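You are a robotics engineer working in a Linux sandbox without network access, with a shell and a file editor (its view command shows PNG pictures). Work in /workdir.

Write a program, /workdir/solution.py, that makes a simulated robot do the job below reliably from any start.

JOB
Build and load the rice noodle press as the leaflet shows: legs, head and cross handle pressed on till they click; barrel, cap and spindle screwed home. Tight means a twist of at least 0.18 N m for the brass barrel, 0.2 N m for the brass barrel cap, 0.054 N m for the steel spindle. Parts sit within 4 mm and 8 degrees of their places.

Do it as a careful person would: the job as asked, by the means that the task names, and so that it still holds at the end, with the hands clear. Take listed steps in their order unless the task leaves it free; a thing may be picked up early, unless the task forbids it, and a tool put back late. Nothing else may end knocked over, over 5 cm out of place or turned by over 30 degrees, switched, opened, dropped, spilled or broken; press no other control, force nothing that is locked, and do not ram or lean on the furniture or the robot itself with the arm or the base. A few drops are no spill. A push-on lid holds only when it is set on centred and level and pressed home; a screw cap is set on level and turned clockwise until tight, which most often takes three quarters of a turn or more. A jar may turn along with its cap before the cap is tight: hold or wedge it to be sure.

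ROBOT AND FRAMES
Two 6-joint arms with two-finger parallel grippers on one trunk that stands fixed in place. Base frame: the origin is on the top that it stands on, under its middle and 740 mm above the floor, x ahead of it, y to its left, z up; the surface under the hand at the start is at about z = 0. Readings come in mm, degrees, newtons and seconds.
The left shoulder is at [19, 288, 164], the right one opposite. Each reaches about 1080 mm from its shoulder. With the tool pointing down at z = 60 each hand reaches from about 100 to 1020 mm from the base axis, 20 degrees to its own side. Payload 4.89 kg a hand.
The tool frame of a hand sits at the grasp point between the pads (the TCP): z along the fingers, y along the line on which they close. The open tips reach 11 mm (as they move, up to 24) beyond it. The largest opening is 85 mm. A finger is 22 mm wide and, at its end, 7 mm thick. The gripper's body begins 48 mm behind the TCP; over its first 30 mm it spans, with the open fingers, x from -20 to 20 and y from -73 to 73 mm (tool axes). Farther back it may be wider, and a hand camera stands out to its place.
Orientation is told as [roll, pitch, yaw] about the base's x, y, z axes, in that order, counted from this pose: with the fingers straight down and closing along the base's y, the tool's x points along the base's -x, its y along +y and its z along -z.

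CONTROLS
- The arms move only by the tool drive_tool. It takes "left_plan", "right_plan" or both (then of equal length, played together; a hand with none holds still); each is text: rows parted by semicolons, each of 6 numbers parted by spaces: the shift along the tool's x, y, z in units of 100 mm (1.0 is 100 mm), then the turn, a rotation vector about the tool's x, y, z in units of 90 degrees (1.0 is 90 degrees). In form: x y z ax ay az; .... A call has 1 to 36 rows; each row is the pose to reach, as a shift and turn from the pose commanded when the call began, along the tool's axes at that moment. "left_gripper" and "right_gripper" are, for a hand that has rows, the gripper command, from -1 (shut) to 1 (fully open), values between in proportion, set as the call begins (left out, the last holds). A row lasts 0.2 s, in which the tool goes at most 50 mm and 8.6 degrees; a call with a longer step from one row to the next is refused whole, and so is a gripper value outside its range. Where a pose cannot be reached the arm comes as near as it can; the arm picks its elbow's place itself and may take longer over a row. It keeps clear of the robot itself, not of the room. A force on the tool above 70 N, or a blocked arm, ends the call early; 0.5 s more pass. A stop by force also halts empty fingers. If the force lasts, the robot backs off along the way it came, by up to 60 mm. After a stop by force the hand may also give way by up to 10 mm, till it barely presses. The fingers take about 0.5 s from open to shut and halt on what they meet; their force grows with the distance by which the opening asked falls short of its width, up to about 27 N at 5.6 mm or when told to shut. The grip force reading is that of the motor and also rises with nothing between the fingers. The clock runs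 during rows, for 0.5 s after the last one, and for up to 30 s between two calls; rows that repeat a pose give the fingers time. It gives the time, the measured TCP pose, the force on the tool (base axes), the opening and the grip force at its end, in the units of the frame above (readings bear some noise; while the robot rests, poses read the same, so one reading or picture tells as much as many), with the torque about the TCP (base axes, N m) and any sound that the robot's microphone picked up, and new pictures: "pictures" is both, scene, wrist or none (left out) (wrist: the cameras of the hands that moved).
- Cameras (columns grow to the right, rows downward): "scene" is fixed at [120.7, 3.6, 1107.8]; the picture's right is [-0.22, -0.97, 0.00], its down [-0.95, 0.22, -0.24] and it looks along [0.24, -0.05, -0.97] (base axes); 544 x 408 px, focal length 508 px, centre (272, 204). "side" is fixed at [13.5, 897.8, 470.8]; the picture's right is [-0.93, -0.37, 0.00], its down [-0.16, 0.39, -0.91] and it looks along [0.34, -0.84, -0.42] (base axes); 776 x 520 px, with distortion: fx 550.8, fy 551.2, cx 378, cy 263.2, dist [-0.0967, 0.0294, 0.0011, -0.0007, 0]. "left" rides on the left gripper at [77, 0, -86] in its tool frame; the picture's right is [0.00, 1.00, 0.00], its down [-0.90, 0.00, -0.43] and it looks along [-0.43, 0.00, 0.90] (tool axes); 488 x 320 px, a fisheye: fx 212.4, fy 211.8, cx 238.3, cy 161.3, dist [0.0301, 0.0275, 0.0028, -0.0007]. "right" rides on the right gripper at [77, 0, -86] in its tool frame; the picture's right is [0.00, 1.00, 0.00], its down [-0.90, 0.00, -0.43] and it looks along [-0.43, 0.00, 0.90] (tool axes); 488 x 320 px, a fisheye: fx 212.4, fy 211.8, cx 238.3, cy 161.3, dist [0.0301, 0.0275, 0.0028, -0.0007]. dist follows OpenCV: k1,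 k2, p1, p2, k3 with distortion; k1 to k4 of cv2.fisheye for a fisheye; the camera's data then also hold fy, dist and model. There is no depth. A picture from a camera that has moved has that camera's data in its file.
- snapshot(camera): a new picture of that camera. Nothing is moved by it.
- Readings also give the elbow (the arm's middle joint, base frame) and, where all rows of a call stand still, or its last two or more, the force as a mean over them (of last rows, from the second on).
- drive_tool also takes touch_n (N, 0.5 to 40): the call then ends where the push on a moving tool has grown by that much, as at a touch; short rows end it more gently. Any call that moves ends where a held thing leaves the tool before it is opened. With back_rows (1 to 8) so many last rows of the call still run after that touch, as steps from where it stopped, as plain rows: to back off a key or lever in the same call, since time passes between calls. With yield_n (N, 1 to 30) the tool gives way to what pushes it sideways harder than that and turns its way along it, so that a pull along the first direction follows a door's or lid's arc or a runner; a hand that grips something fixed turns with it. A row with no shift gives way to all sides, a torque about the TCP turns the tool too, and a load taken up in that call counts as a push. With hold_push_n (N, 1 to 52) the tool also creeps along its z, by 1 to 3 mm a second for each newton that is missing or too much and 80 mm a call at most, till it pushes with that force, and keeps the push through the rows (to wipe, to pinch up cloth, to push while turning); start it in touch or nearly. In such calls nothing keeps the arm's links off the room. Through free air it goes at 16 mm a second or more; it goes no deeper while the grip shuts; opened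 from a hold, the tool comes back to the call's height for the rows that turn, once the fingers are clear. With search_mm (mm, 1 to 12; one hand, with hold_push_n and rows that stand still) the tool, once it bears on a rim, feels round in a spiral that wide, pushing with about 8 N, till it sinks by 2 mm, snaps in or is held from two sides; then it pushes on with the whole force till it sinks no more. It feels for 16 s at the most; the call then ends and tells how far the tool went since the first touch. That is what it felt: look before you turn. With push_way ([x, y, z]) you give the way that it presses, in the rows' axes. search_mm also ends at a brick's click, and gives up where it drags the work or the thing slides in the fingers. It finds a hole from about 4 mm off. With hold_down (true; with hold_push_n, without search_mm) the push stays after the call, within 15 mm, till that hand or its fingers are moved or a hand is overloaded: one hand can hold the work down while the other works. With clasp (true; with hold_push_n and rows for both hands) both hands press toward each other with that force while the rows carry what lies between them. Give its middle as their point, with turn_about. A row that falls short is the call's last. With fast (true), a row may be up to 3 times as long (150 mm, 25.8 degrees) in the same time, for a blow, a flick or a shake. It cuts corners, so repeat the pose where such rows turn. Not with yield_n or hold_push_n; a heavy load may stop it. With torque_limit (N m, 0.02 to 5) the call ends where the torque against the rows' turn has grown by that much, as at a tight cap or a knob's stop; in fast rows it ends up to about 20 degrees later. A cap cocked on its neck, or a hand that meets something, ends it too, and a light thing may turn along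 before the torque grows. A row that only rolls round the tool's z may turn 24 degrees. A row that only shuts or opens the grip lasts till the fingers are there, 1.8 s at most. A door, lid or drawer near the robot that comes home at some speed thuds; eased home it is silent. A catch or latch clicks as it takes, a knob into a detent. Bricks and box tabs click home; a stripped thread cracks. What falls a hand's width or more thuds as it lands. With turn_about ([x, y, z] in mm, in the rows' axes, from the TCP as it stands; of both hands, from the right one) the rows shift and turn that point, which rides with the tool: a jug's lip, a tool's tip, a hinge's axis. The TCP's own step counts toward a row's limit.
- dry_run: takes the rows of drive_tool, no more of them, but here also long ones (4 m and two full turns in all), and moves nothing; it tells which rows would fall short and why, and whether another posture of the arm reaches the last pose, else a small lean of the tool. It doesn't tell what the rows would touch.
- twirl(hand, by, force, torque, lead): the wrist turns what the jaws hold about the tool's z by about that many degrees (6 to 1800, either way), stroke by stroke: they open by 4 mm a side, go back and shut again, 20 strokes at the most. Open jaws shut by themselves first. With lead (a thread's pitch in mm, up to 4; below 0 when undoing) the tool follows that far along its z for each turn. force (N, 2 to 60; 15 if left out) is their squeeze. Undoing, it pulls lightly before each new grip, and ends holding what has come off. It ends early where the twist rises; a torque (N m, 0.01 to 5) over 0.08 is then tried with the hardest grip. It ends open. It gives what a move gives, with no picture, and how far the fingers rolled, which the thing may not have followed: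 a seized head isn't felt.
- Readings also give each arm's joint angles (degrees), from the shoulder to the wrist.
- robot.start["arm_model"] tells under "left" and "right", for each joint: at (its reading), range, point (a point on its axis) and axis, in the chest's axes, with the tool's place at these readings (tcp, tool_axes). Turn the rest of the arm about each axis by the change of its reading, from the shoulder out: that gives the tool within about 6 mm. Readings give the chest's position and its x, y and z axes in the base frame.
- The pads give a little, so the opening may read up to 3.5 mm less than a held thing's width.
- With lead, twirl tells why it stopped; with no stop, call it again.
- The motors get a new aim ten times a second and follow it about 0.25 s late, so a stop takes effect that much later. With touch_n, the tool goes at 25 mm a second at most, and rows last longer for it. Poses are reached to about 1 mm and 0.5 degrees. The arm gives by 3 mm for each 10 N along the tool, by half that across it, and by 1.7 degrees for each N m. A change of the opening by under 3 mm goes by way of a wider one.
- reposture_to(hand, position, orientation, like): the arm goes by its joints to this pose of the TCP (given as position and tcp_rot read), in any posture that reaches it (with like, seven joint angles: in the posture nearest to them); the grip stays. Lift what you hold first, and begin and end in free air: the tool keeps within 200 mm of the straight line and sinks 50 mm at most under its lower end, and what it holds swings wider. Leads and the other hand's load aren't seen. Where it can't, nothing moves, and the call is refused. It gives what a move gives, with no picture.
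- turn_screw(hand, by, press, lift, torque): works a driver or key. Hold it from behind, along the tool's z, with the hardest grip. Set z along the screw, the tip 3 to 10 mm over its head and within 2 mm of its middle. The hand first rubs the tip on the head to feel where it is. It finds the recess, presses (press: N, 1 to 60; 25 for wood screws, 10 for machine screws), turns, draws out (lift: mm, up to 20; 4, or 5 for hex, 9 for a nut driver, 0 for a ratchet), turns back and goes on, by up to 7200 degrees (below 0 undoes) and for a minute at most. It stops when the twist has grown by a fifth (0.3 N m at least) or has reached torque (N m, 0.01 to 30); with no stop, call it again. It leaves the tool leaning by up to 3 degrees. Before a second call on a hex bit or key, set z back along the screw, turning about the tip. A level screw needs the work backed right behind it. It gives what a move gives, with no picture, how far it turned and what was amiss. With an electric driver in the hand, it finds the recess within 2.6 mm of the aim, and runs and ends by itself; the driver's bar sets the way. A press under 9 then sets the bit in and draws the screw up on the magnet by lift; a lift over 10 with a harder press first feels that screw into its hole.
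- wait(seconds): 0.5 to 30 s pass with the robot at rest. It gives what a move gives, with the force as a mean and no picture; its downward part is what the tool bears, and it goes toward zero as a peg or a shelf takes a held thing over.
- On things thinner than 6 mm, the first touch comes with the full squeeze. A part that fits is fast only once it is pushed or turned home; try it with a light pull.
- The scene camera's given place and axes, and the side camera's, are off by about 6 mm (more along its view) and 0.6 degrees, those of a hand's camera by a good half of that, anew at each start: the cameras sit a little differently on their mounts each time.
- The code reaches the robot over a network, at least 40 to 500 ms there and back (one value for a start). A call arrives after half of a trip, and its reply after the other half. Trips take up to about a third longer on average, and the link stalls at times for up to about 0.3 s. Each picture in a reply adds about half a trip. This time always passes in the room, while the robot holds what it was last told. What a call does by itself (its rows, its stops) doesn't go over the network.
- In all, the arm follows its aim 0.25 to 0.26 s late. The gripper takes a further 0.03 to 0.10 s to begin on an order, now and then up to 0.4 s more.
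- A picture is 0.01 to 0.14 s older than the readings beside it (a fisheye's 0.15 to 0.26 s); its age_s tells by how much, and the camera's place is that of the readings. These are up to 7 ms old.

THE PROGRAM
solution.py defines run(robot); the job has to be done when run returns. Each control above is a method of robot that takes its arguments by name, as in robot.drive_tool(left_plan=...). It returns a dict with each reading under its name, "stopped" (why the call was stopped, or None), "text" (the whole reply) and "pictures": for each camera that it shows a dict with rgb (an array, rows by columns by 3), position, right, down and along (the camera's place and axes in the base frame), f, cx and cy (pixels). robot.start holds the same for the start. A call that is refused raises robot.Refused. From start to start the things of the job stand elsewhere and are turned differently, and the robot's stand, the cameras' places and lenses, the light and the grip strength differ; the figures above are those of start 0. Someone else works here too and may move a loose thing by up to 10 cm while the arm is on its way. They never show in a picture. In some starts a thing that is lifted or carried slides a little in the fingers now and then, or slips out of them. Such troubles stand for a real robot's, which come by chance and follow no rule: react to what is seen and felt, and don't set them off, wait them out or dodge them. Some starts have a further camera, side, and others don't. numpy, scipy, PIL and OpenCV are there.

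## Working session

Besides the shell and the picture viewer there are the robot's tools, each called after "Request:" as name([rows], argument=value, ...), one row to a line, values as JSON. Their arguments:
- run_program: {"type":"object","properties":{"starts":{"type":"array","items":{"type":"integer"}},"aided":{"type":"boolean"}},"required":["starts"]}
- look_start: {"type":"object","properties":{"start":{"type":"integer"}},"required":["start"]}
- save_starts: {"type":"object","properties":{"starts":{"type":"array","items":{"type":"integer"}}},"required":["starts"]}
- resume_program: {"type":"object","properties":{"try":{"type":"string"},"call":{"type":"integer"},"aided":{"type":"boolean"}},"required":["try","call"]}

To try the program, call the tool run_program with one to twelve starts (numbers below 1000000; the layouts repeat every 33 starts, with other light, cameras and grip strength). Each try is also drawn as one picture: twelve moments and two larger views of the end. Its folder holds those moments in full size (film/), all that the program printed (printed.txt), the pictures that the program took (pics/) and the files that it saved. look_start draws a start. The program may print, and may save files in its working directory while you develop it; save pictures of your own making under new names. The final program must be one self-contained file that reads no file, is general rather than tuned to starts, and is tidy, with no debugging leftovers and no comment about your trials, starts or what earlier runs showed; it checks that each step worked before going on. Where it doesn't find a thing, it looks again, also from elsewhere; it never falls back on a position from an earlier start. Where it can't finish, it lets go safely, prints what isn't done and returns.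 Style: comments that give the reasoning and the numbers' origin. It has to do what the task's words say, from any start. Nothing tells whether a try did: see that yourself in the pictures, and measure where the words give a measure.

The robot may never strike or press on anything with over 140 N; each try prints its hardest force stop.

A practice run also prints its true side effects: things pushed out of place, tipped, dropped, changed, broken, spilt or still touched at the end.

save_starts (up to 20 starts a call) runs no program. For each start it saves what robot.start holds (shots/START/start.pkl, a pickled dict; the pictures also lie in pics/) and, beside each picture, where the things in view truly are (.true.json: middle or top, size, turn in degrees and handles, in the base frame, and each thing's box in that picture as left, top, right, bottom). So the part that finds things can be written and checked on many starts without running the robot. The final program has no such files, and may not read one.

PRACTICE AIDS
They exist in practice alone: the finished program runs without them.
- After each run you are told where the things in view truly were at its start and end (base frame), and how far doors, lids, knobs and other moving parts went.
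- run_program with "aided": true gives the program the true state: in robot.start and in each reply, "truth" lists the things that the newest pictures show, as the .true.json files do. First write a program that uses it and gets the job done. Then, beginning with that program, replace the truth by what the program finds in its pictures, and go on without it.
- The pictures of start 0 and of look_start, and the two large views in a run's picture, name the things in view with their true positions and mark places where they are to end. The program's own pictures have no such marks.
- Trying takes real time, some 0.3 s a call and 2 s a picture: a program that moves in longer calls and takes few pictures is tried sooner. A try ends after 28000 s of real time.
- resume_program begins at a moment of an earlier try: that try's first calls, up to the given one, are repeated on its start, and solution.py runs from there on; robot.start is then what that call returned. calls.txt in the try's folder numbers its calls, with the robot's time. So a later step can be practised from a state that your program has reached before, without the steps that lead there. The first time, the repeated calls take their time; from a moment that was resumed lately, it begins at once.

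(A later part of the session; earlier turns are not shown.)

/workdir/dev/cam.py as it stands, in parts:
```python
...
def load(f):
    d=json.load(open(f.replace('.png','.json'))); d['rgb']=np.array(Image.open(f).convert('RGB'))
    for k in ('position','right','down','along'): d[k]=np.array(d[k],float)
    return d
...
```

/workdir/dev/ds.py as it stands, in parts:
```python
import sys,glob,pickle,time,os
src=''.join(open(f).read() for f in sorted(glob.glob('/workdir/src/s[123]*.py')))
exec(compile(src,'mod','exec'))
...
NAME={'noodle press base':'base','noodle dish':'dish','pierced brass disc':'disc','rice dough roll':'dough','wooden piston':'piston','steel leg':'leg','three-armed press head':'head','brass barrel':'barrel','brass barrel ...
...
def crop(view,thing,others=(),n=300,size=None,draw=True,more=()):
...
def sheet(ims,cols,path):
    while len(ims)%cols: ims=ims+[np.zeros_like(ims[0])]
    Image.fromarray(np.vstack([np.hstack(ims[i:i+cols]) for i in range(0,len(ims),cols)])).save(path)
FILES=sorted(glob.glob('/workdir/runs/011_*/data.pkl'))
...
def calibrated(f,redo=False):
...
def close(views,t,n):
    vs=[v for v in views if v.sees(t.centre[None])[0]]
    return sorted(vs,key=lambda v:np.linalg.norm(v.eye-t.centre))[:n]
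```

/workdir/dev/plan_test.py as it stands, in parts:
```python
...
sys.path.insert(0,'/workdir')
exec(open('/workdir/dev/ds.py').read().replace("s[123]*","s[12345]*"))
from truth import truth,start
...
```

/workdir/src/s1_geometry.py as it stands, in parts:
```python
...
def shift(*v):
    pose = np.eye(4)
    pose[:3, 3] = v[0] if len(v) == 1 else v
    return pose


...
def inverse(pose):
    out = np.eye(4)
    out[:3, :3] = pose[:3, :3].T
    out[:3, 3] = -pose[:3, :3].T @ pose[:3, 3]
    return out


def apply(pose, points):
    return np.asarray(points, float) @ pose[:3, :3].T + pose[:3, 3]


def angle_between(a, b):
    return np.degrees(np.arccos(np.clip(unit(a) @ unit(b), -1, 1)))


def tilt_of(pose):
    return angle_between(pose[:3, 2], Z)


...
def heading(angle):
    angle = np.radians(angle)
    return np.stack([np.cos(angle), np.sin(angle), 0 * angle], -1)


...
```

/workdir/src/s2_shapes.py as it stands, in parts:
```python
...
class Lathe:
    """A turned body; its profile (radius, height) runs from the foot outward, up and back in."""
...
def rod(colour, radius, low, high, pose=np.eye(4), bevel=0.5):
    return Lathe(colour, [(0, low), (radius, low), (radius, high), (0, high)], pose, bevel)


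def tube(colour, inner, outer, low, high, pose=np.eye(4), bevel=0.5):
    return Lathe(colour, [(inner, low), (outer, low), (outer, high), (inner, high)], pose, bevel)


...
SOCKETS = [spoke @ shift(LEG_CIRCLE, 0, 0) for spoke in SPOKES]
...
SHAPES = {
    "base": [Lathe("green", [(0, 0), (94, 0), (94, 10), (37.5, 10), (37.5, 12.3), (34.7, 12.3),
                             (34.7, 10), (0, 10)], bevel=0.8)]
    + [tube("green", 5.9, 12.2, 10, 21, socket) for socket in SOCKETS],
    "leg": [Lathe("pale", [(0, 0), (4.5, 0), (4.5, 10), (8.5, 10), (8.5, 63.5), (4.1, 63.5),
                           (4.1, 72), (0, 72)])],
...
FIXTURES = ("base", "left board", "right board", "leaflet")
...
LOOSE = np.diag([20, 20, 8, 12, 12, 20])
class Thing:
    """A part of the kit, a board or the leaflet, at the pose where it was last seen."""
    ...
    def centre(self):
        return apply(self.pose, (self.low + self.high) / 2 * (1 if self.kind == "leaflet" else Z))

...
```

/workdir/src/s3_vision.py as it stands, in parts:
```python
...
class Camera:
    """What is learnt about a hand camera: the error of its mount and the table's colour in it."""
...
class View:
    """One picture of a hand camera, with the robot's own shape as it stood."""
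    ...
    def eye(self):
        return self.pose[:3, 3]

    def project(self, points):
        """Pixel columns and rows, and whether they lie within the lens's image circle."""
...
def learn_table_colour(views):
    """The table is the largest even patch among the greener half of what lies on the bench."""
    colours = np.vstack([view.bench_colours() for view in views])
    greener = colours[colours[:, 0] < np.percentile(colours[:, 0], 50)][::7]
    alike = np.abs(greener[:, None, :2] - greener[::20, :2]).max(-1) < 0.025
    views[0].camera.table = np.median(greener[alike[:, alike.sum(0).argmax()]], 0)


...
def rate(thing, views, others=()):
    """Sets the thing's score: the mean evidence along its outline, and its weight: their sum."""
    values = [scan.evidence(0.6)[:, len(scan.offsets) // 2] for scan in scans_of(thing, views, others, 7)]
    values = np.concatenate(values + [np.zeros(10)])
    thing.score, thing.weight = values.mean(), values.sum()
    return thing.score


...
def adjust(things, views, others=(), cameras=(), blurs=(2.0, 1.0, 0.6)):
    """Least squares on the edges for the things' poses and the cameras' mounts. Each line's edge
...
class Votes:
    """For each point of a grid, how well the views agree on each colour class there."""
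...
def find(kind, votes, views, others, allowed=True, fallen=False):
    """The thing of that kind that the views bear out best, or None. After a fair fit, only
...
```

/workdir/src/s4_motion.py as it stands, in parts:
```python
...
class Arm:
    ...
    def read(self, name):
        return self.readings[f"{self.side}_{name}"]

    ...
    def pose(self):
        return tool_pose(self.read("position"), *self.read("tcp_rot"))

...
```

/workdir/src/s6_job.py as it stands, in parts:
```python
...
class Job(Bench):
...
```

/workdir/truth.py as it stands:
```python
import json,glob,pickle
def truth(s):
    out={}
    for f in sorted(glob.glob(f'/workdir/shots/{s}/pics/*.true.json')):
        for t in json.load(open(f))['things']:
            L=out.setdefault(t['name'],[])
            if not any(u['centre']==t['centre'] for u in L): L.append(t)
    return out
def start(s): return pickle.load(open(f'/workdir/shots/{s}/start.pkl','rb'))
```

```bash
cd /workdir
cat > dev/rv.py <<'E'
# load the looks of a run (views.pkl) for offline replays
import sys,glob,pickle,time,os
exec(open('/workdir/dev/ds.py').read().replace("s[123]*","s[123456]*"))
def records(run):
    out=[]
    with open(glob.glob(f'/workdir/runs/{run}/views.pkl')[0],'rb') as f:
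        while True:
            try: out.append(pickle.load(f))
            except EOFError: return out
def view_of(r,cam=None):
    if cam is None: cam=Camera(); cam.error=r['error']; cam.table=r['table']
    v=View(r['pic'],cam,np.zeros((1,4))+[0,0,5000,1]); v.robot_depth=r['depth'].astype(np.float32); v.n=r['n']; v.rec=r; return v
def things_of(r): return {n:Thing(k,p) for n,(k,p) in r['things'].items()}
class FakeRobot:
    def __init__(s,st): s.start=st
def bench_for(run,count=None):
    from truth import start
    R=records(run); b=Job(FakeRobot(start(0))); cams={a.side:a.camera for a in b.arms}
    R0=[r for r in R if not r['things']]
    views=[view_of(r,cams[r['side']]) for r in R0]; b.sweep=lambda *a:views
    b.truth=[t for r in R0 for t in r['truth'] if t['name'] in NAME]
    return b,views,R
def err(th,truth):
    c=[t for t in truth if NAME.get(t['name'])==th.kind]
    if not c: return np.full(3,np.nan)
    cen=lambda t:np.array(t['centre'])-(18*heading(t['yaw']+90) if th.kind=='head' else 0)
    return min((th.centre-cen(t) for t in c),key=np.linalg.norm)
sys.path.insert(0,'/workdir')
E
cat > /tmp/a.py <<'E'
exec(open('/workdir/dev/rv.py').read())
old=fit_from
def fit_from(seed,views,others):
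    t=old(seed,views,others)
    if t.kind in FIXTURES: print('  ',t.kind,t.centre,'%.2f'%t.score,err(t,b.truth))
    return t
for run in ('028_start0','028_start27'):
    b,views,R=bench_for(run); print(len(views),[v.rec['side'][0] for v in views])
    for a in b.arms: learn_table_colour([v for v in views if v.camera is a.camera]); print(a.camera.table)
    votes,allowed=b.votes(views)
    for k in ('base','left board'): find(k,votes,views,[],allowed&(True if k=='base' else votes.points[0,...,1]>0))
    sheet([np.asarray(v.picture['rgb']) for v in views[::2]],3,f'/tmp/{run}.png')
E
python3 /tmp/a.py
```

```text
16 ['r', 'r', 'r', 'r', 'r', 'r', 'r', 'r', 'l', 'l', 'l', 'l', 'l', 'l', 'l', 'l']
[-0.16 -0.22  4.87]
[-0.19 -0.22  4.86]
   base [319.17   9.23  10.75] 0.14 [-0.83  0.23 -0.25]
   base [ 371.26 -104.43   10.45] -0.11 [  51.26 -113.43   -0.55]
   base [416.69  40.09  10.47] -0.04 [96.69 31.09 -0.53]
   left board [318.22 283.31  13.01] 0.39 [-4.78  1.31  1.01]
   left board [323.5  462.17  12.8 ] -0.07 [  0.5  180.17   0.8 ]
   left board [353.61 119.56  12.78] -0.12 [  30.61 -162.44    0.78]
   left board [184.25 209.43  12.77] -0.05 [-138.75  -72.57    0.77]
   left board [182.69 398.52  12.76] -0.07 [-140.31  116.52    0.76]
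16 ['r', 'r', 'r', 'r', 'r', 'r', 'r', 'r', 'l', 'l', 'l', 'l', 'l', 'l', 'l', 'l']
[-0.19 -0.17  4.89]
[-0.16 -0.18  4.83]
   base [280.92  36.49  10.53] 0.27 [-2.08 -0.51 -0.47]
   base [401.91   6.28  10.53] -0.05 [118.91 -30.72  -0.47]
   base [255.17 502.8   10.48] -0.03 [-27.83 465.8   -0.52]
   base [377.31 518.01  10.49] -0.13 [ 94.31 481.01  -0.51]
   left board [311.25 310.22  12.19] 0.63 [ 2.25 -0.78  0.19]
```

View /tmp/028_start0.png

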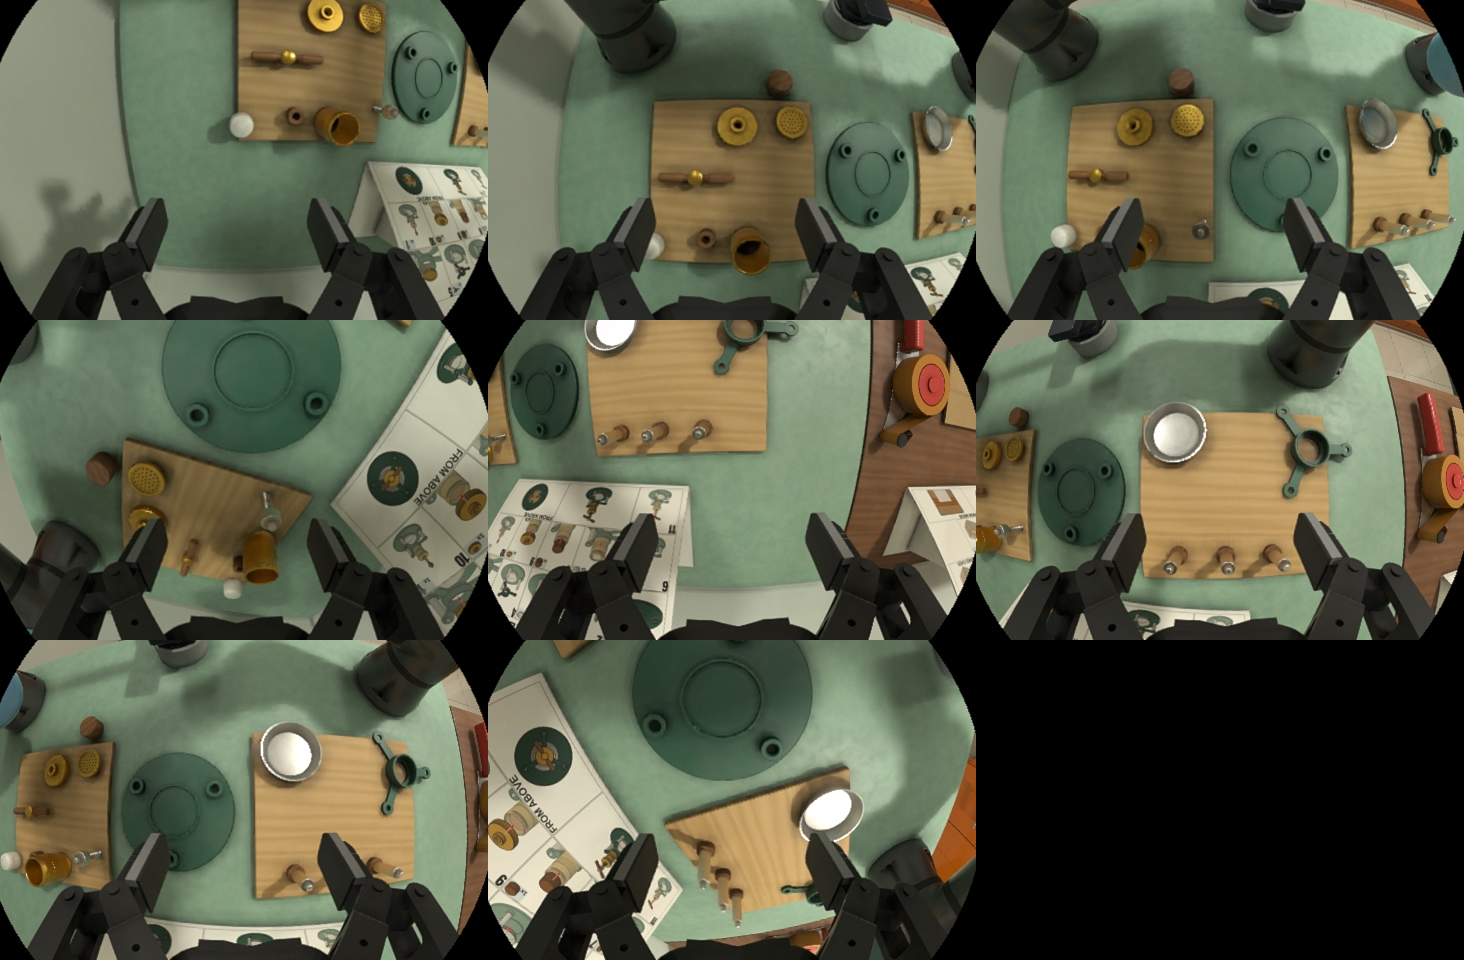

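```bash
cd /workdir && cat > /tmp/a.py <<'E'
exec(open('/workdir/dev/rv.py').read())
R={r['n']:r for r in records('028_start27')}; print(list(R))
ims=[]
for n,name,size in ((84,'base',210),(105,'base',210),(125,'base',210),(136,'dish',120),(138,'dish',120),(140,'dish',120),(155,'dish',120),(175,'dish',140),(190,'dish',140)):
    r=R[n]; v=view_of(r); T=things_of(r); o=[t for k,t in T.items() if k!=name]
    ims.append(crop(v,T[name],o,400,size))
sheet(ims,3,'/tmp/o.png')
E
python3 /tmp/a.py
```

```text
[3, 5, 7, 9, 11, 13, 15, 18, 21, 23, 25, 27, 29, 31, 33, 36, 39, 41, 43, 45, 47, 49, 51, 54, 57, 59, 61, 63, 65, 67, 69, 72, 74, 84, 93, 95, 105, 114, 116, 125, 134, 136, 138, 140, 142, 144, 146, 155, 165, 175, 177, 179, 181, 190, 199, 210, 220, 229, 231, 241, 300, 302, 310, 319, 321, 331, 338, 352, 362, 426, 492, 502, 582, 592, 601, 610]
```

View /tmp/o.png

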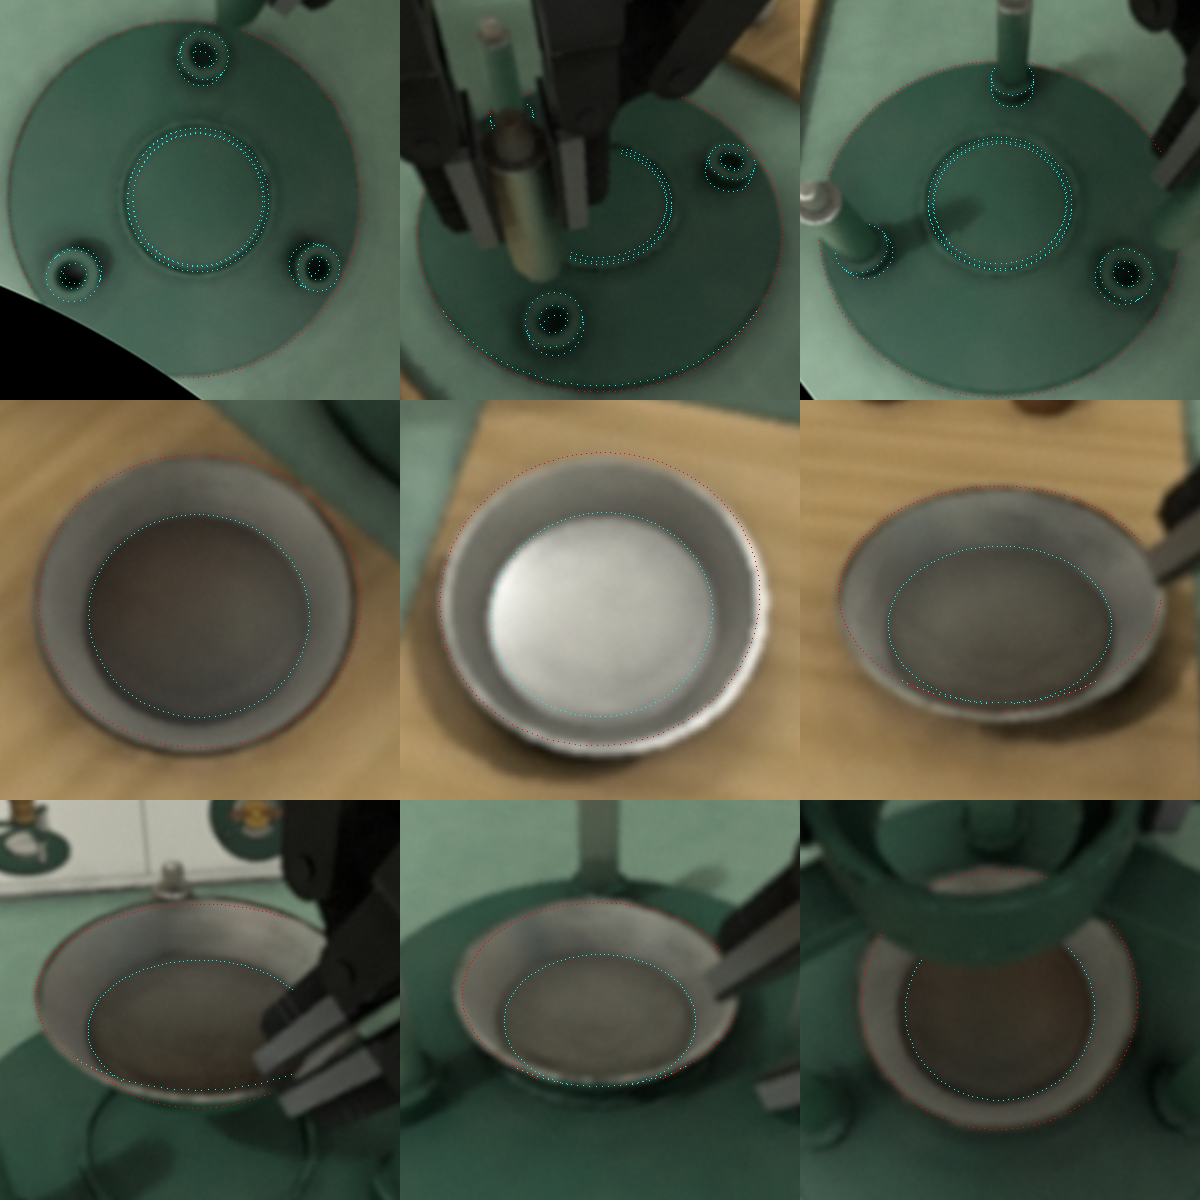

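```bash
cd /workdir && cat dev/dims.py; python3 -c "
from truth import truth
T=truth(0)
for k in T: print(k, T[k][0]['size'] if 'size' in T[k][0] else T[k][0])
" | head -20
```

```text
exec(open('/workdir/dev/ds.py').read())
# per-corner least squares of shape dims (poses and cameras held)
acc={}
def add(t,vs,things):
    for sc in scans_of(t,vs,things,4):
        w=sc.odds*np.exp(-.5*(sc.offsets/1.6)**2); f=w.sum(1)+1e-9; off=w@sc.offsets/f*sc.scale; wt=f/(f+.3)/sc.scale**2
        loc=apply(inverse(t.pose),sc.points); out=sc.out@t.pose[:3,:3]
        si=np.argmin([np.abs(s.distance(apply(s.back,loc))) for s in t.solids],0)
        for k,s in enumerate(t.solids):
            m=si==k
            if not m.any(): continue
            p=apply(s.back,loc[m]); o=out[m]@s.pose[:3,:3]
            key=(t.kind,type(s).__name__,tuple(np.r_[s.low,s.high].round(1)))
            if isinstance(s,Block):
                J=np.hstack([o*(np.abs(p-s.low)<.8),o*(np.abs(p-s.high)<.8)]); names=['lx','ly','lz','hx','hy','hz']
            else:
                fl=np.c_[np.hypot(p[:,0],p[:,1]),p[:,2]]; rad=dot(unit(p*[1,1,0]),o)
                d=fl[:,None]-s.starts; sh=np.clip(dot(d,s.runs)/dot(s.runs,s.runs),0,1); j=np.linalg.norm(d-sh[...,None]*s.runs,axis=-1).argmin(1); sh=sh[np.arange(len(j)),j]
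                C=s.corners; W=np.zeros((len(j),len(C)))
                for a,b in ((s.starts[j],1-sh),((s.starts+s.runs)[j],sh)): W+=(np.abs(a[:,None]-C).sum(-1)<1e-6)*b[:,None]
                J=np.dstack([W*rad[:,None],W*o[:,2:]]).reshape(len(j),-1); names=C
                if t.kind=='right board' or t.kind=='left board': J=np.c_[J,o[:,:2]]
            A=acc.setdefault(key,[0,0,names]); A[0]+=(J.T*wt[m])@J; A[1]+=(J.T*wt[m])@off[m]
for f in FILES:
    views,cams,things=calibrated(f,'redo' in sys.argv)
    for t in things:
        if t.truth['tilt']<1 and t.kind!='leaflet': add(t,close(views,t,8),things)
for key,(A,b,names) in sorted(acc.items()):
    C=np.linalg.inv(A+np.eye(len(b))*3); x=C@b; sd=np.sqrt(np.diag(C))
    g=lambda i:('%+.1f'%x[i] if sd[i]<.3 else '?')
    if key[1]=='Block': print(key[0],key[2],[n+g(i) for i,n in enumerate(names)])
    else: print(key[0],' '.join('(%g%s,%g%s)'%(c[0],g(2*i),c[1],g(2*i+1)) for i,c in enumerate(names)),x[2*len(names):] if len(x)>2*len(names) else '')
noodle press base [188.0, 188.0, 21.0]
noodle dish [92.0, 90.0, 18.0]
pierced brass disc [50.0, 50.0, 6.0]
rice dough roll [37.0, 36.0, 34.0]
wooden piston [41.0, 41.0, 26.0]
steel leg [17.0, 17.0, 72.0]
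three-armed press head [149.0, 132.0, 23.0]
brass barrel [51.0, 51.0, 68.0]
brass barrel cap [60.0, 60.0, 22.0]
steel spindle [23.0, 23.0, 64.0]
cross handle [110.0, 22.0, 16.0]
noodle press leaflet [420.0, 193.0, 265.0]
press barrel board [260.0, 260.0, 34.0]
press frame board [300.0, 260.0, 24.0]
```

```bash
cd /workdir && cat > /tmp/a.py <<'E'
exec(open('/workdir/dev/ds.py').read())
from scipy.optimize import minimize
data=[];ims=[]
for f in FILES:
    views,cams,things=calibrated(f)
    t=[t for t in things if t.kind=='dish']
    if t and t[0].truth['tilt']<1:
        t=t[0]; t.pose[2,3]=t.truth['foot_top_z'][0]; t.pose=shift(t.pose[:3,3]); vs=close(views,t,4); data.append((t.pose,vs,[o for o in things if o is not t]))
        ims+=[crop(v,t,(),300,115,False) for v in vs[:3]]
sheet(ims[:12],4,'/tmp/o.png')
def mk(p): SHAPES['dish']=[Lathe('pale',[(0,0),(p[0],0),(p[1],p[2]),(p[3],p[4]),(p[5],p[6]),(0,p[6])],bevel=0)]
def f(p):
    mk(p); s=0
    for P,vs,o in data: t=Thing('dish',P); s+=rate(t,vs,())
    return -s/len(data)
p=np.array([36,47.3,16.8,45.5,18,34,2.])
for it in range(2):
    r=minimize(f,p,method='Nelder-Mead',options=dict(maxfev=150,initial_simplex=np.vstack([p,p+np.eye(7)*.8]))); p=r.x; print(p,r.fun); mk(p)
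    for i,(P,vs,o) in enumerate(data):
        t=Thing('dish',P); adjust([t],vs); data[i]=(shift(*t.pose[:2,3],P[2,3]),vs,o)
        u=Thing('dish',t.pose); u.play=LOOSE; adjust([u],vs[:2]); print(u.pose[:3,3]-t.pose[:3,3],tilt_of(u.pose))
E
time python3 /tmp/a.py
```

```text
[35.55 45.82 18.08 46.56 19.12 34.46  2.06] -0.6317898637841469
[0.21 0.13 0.04] 0.9872845944479267
[0.01 0.11 0.1 ] 1.2177723144304748
[ 0.18  0.09 -0.38] 1.2508993333389344
[-0.23  0.1   0.15] 0.8928173894408792
[-0.08  0.23 -0.1 ] 1.1838540211576334
[-0.57 -0.54  0.43] 0.3721897923346675
[ 0.22  0.26 -0.11] 0.9773147754222941
[34.96 45.94 17.28 47.14 19.01 35.08  1.83] -1.1111693835559053
[ 0.09  0.12 -0.29] 0.23590735948049094
[ 0.12  0.11 -0.16] 0.5242175768232861
[ 0.43  0.12 -0.95] 0.28492025932313536
[-0.07  0.12 -0.36] 0.23927347952878786
[-0.13  0.2  -0.43] 0.28220203702801816
[-0.34 -0.35  0.06] 0.2953059222396461
[ 0.15  0.33 -0.46] 0.28347584916788604
real	1m59.934s
user	1m58.385s
sys	0m0.930s
```

View /tmp/o.png

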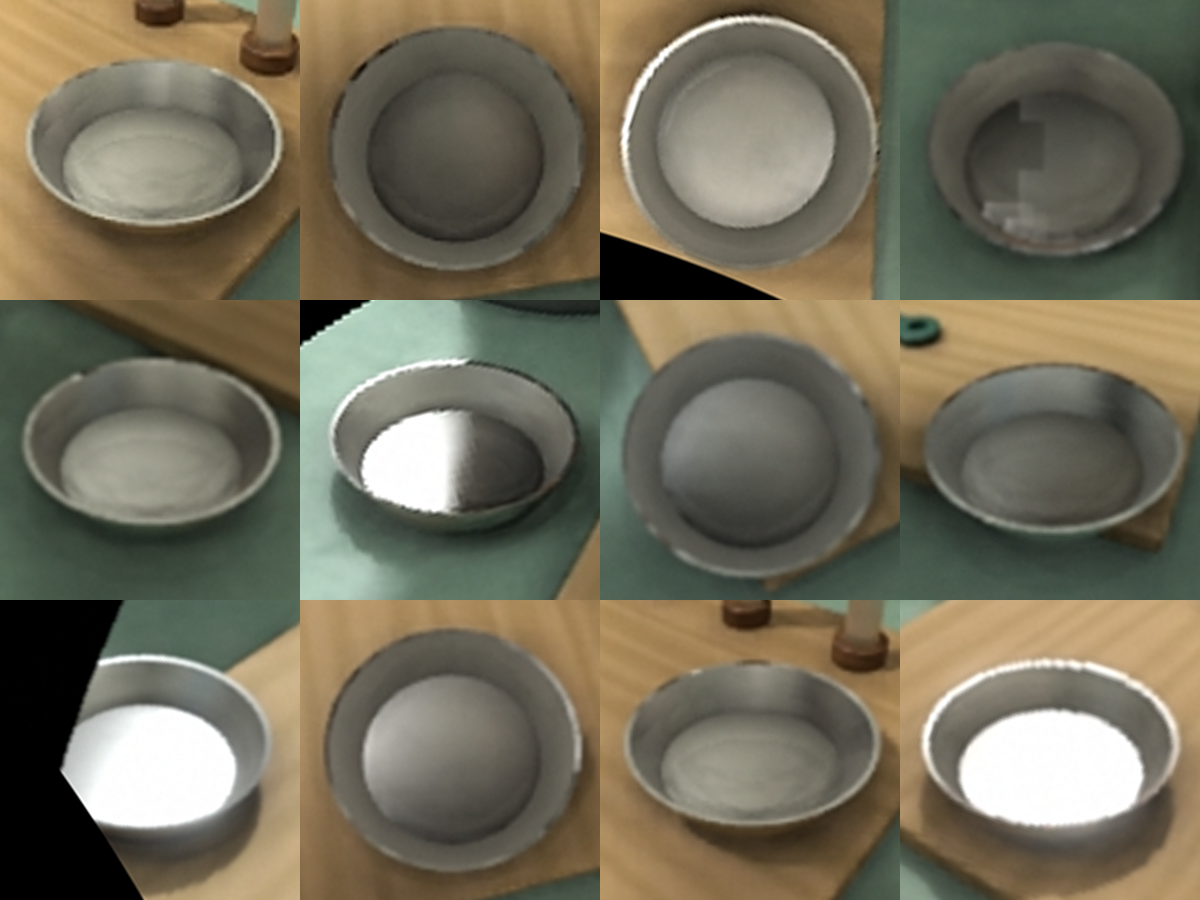

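```bash
cd /workdir && cat > /tmp/a.py <<'E'
exec(open('/workdir/dev/rv.py').read())
R={r['n']:r for r in records('028_start27')}
V={n:view_of(R[n]) for n in (136,138,140,142,144,146,155,175,84,93,105,114,125,134,18,36)}
for prof in ([(0,0),(35,0),(46.3,18),(34,2),(0,2)],[(0,0),(35.5,0),(47.1,19),(35,1.9),(0,1.9)],[(0,0),(35.5,0),(47.4,18.5),(35,1.9),(0,1.9)],[(0,0),(35.5,0),(47.6,17.5),(46.5,19.5),(35,1.9),(0,1.9)]):
    SHAPES['dish']=[Lathe('pale',prof,bevel=0)]; print(prof)
    for ns in ((136,138),(142,144),(140,),(146,),(155,),(175,)):
        r=R[ns[0]]; T=things_of(r); t=T.pop('dish'); t.play=LOOSE if len(ns)>1 else np.diag([3,3,3,3,3,3]); vs=[V[n] for n in ns]
        adjust([t],vs,T.values()); tr=[x for x in r['truth'] if x['name']=='noodle dish'][0]
        print('  ',ns,apply(t.pose,(0,0,9))-tr['centre'],'%.1f/%d %.2f'%(tilt_of(t.pose),tr['tilt'],rate(t,vs,T.values())))
E
time python3 /tmp/a.py
cat > /tmp/b.py <<'E'
exec(open('/workdir/dev/ds.py').read())
from scipy.optimize import minimize
data=[]
for f in FILES[:5]:
    views,cams,things=calibrated(f)
    t=[t for t in things if t.kind=='base'][0]; data.append((t.pose,close(views,t,4))); print(t.pose[:3,3],tilt_of(t.pose))
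def f(ri,ro,h,si=5.9,so=12.2,sh=21):
    SHAPES['base']=[Lathe('green',[(0,0),(94,0),(94,10),(ro,10),(ro,h),(ri,h),(ri,10),(0,10)],bevel=.8)]+[tube('green',si,so,10,sh,s) for s in SOCKETS]
    return np.mean([rate(Thing('base',P),vs) for P,vs in data])
for a in ((34.7,37.5,12.3),(35.7,38.5,12.3),(36.7,39.5,12.3),(36,39,11.5),(37,39,11.5),(37.5,40,11.5),(36,38,11.2),(37,38.5,11.2)): print(a,f(*a))
SHAPES['base']=[rod('green',94,0,10,bevel=.8)]+[tube('green',5.9,12.2,10,21,s) for s in SOCKETS]; print('no ring',np.mean([rate(Thing('base',P),vs) for P,vs in data]))
E
python3 /tmp/b.py
```

```text
[(0, 0), (35, 0), (46.3, 18), (34, 2), (0, 2)]
   (136, 138) [1.04 0.9  1.64] 3.0/0 1.12
   (142, 144) [0.99 1.22 1.91] 3.1/0 1.13
   (140,) [-2.21 -0.26  1.35] 0.1/0 1.10
   (146,) [-2.16 -1.12  1.54] 0.3/0 1.16
   (155,) [-0.23  1.08  1.34] 3.9/4 0.83
   (175,) [-2.44  0.47  1.83] 1.7/1 1.08
[(0, 0), (35.5, 0), (47.1, 19), (35, 1.9), (0, 1.9)]
   (136, 138) [ 0.5   0.23 -0.32] 2.7/0 1.23
   (142, 144) [ 0.31  0.91 -0.36] 2.1/0 1.24
   (140,) [-0.8   0.31 -1.1 ] 0.8/0 1.11
   (146,) [-0.69 -0.35 -1.07] 0.7/0 1.13
   (155,) [0.43 0.45 0.06] 3.3/4 0.81
   (175,) [-0.39  0.38 -0.88] 1.7/1 1.20
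[(0, 0), (35.5, 0), (47.4, 18.5), (35, 1.9), (0, 1.9)]
   (136, 138) [ 0.07  0.52 -0.67] 1.1/0 1.20
   (142, 144) [ 0.08  0.81 -0.4 ] 1.3/0 1.23
   (140,) [-0.35  0.46 -1.12] 1.0/0 1.15
   (146,) [-0.12 -0.17 -1.23] 0.9/0 1.17
   (155,) [1.2  0.4  0.18] 2.9/4 0.83
   (175,) [ 0.22  0.34 -0.96] 1.8/1 1.21
[(0, 0), (35.5, 0), (47.6, 17.5), (46.5, 19.5), (35, 1.9), (0, 1.9)]
   (136, 138) [ 0.33  0.48 -0.06] 2.1/0 1.01
   (142, 144) [0.34 0.81 0.13] 2.3/0 1.03
   (140,) [-0.79  0.31 -0.36] 2.4/0 1.01
   (146,) [-0.58 -0.35 -0.33] 2.3/0 1.02
   (155,) [-1.58 -0.37  1.29] 2.7/4 0.88
   (175,) [ 0.31  0.39 -0.52] 2.5/1 0.98
[ 312.44 -130.03   -0.5 ] 0.17393417295362626
[275.62  27.65  -0.54] 0.012637491522942338
[303.94  21.55  -0.4 ] 0.07021266578104482
[ 323.51 -145.03   -0.34] 0.1857349867488471
[336.12 -21.23  -0.46] 0.1262209213647586
(34.7, 37.5, 12.3) 0.6181078246565294
(35.7, 38.5, 12.3) 0.6777643684149657
(36.7, 39.5, 12.3) 0.7837570371242494
(36, 39, 11.5) 0.715152527792696
(37, 39, 11.5) 0.7919197878515569
(37.5, 40, 11.5) 0.7543224899916255
(36, 38, 11.2) 0.6780568600722408
(37, 38.5, 11.2) 0.7684899284129162
no ring 1.0617490881640927
real	0m4.355s
user	0m4.210s
sys	0m0.293s
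```

```bash
cd /workdir && python3 - <<'E'
p='src/s2_shapes.py'; s=open(p).read()
a=s.index('    "base": [Lathe'); b=s.index('    "leg": [Lathe')
s=s[:a]+'''    "base": [rod("green", 94, 0, 10, bevel=0.8)]
    + [tube("green", 5.9, 12.2, 10, 21, socket) for socket in SOCKETS],
'''+s[b:]
s=s.replace('[(0, 0), (35, 0), (46.3, 18), (34, 2), (0, 2)]','[(0, 0), (35.5, 0), (47.4, 18.6), (35, 1.9), (0, 1.9)]')
open(p,'w').write(s)
E
cat > /tmp/a.py <<'E'
exec(open('/workdir/dev/ds.py').read())
ims=[];un=[]
for f in FILES:
    views,cams,things=calibrated(f)
    t=[t for t in things if t.kind=='barrel'][0]
    if t.truth['tilt']>60:
        print(f,t.truth)
        vs=[v for v in views]; votes=Votes(views,(*(t.centre[:2]-80),3),(*(t.centre[:2]+80),76),4)
        t=find('barrel',votes,views,[]); print(t.score,t.pose[:3,2])
        ims+=[crop(v,t,(),300,100,False) for v in close(views,t,4)]
    elif len(ims)<16 and f[-11:-9] in('34','44'):
        vs=sorted(close(views,t,10),key=lambda v:-angle_between(v.eye-t.centre,Z))[:2]
        un+=[crop(v,t,(),300,100,False) for v in vs]
sheet(ims+un,4,'/tmp/o.png')
E
python3 /tmp/a.py
```

```text
/workdir/runs/011_start41/data.pkl {'name': 'brass barrel', 'centre': [221.0, -447.0, 25.0], 'size': [51.0, 51.0, 68.0], 'yaw': -2.0, 'tilt': 90, 'foot_top_z': [-5.0, 55.0]}
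0.9582631094756922 [0.03 1.   0.02]
/workdir/runs/011_start57/data.pkl {'name': 'brass barrel', 'centre': [401.0, -431.0, 25.0], 'size': [51.0, 51.0, 68.0], 'yaw': -2.0, 'tilt': 90, 'foot_top_z': [-5.0, 55.0]}
1.090156641047956 [0.04 1.   0.02]
```

View /tmp/o.png

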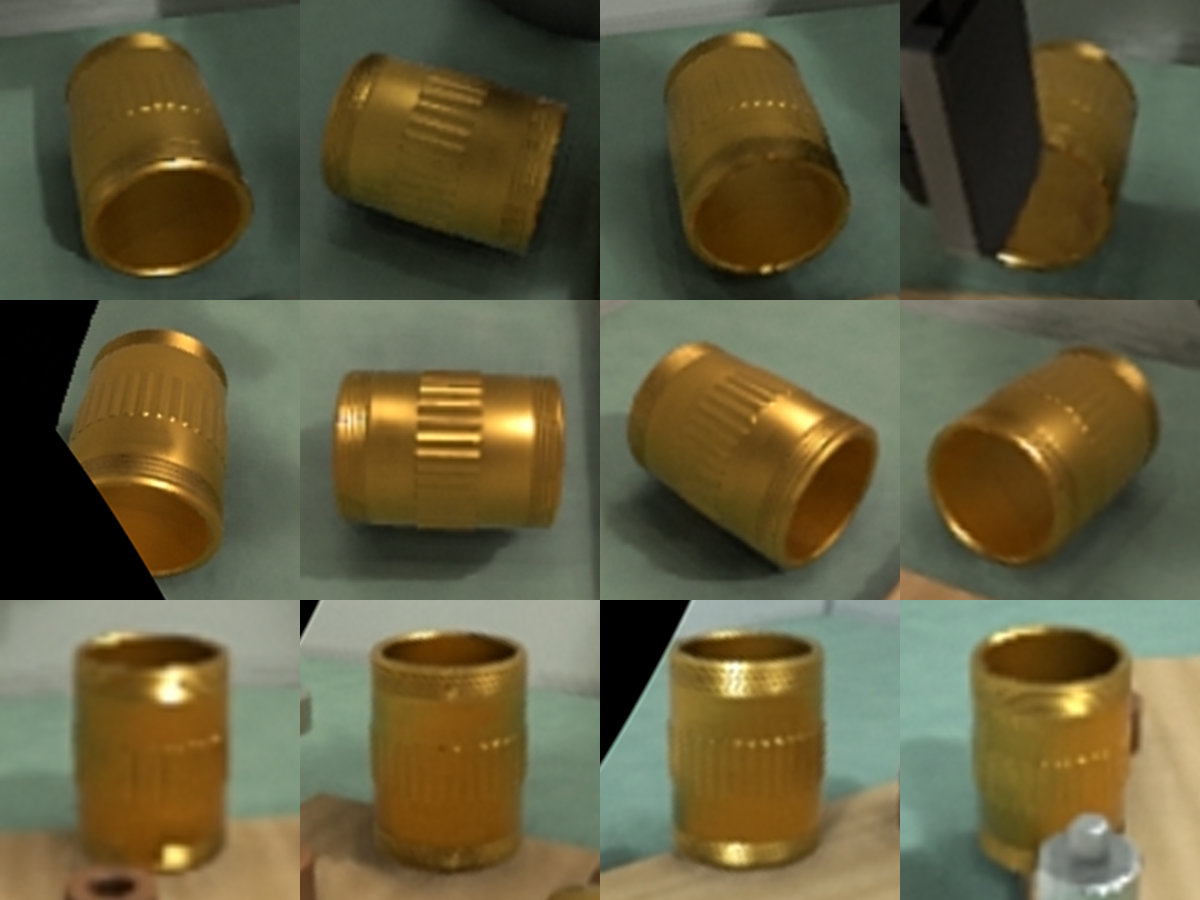

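```bash
cd /workdir && cat > /tmp/a.py <<'E'
exec(open('/workdir/dev/ds.py').read())
ims=[]
def unwrap(v,t):
    e=apply(inverse(t.pose),v.eye); a=np.degrees(np.arctan2(e[1],e[0]))+np.linspace(-65,65,200)
    p=25.1*heading(a)[None]+np.linspace(73,-5,312)[:,None,None]*Z
    u,w,_=v.project(apply(t.pose,p)); im=np.clip(cv2.remap(v.rgb,u,w,cv2.INTER_CUBIC)-6,0,255).astype(np.uint8)
    for z in (0,10,24,34,44,58,68): im[int((73-z)*4),:12]=(255,0,0)
    return im
for f in FILES:
    views,cams,things=calibrated(f)
    t=[t for t in things if t.kind=='barrel'][0]
    if t.truth['tilt']>60:
        votes=Votes(views,(*(t.centre[:2]-80),3),(*(t.centre[:2]+80),76),4)
        t=find('barrel',votes,views,[]); n=3
    else: n=2
    if 1<t_.truth['tilt']<60 if (t_:=[t for t in things if t.kind=='barrel'][0]) else 0: continue
    vs=sorted(close(views,t,14),key=lambda v:np.linalg.norm(v.eye-t.centre)/np.sin(np.radians(angle_between(v.eye-t.centre,t.pose[:3,2]))))[:n]
    ims+=[unwrap(v,t) for v in vs]; print(f,n,t.pose[:3,2])
sheet(ims,6,'/tmp/o.png')
E
python3 /tmp/a.py
```

```text
/workdir/runs/011_start34/data.pkl 2 [-0.  0.  1.]
/workdir/runs/011_start40/data.pkl 2 [-0. -0.  1.]
/workdir/runs/011_start41/data.pkl 3 [0.03 1.   0.02]
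/workdir/runs/011_start44/data.pkl 2 [-0. -0.  1.]
/workdir/runs/011_start53/data.pkl 2 [-0. -0.  1.]
/workdir/runs/011_start55/data.pkl 2 [0. 0. 1.]
/workdir/runs/011_start57/data.pkl 3 [0.04 1.   0.02]
```

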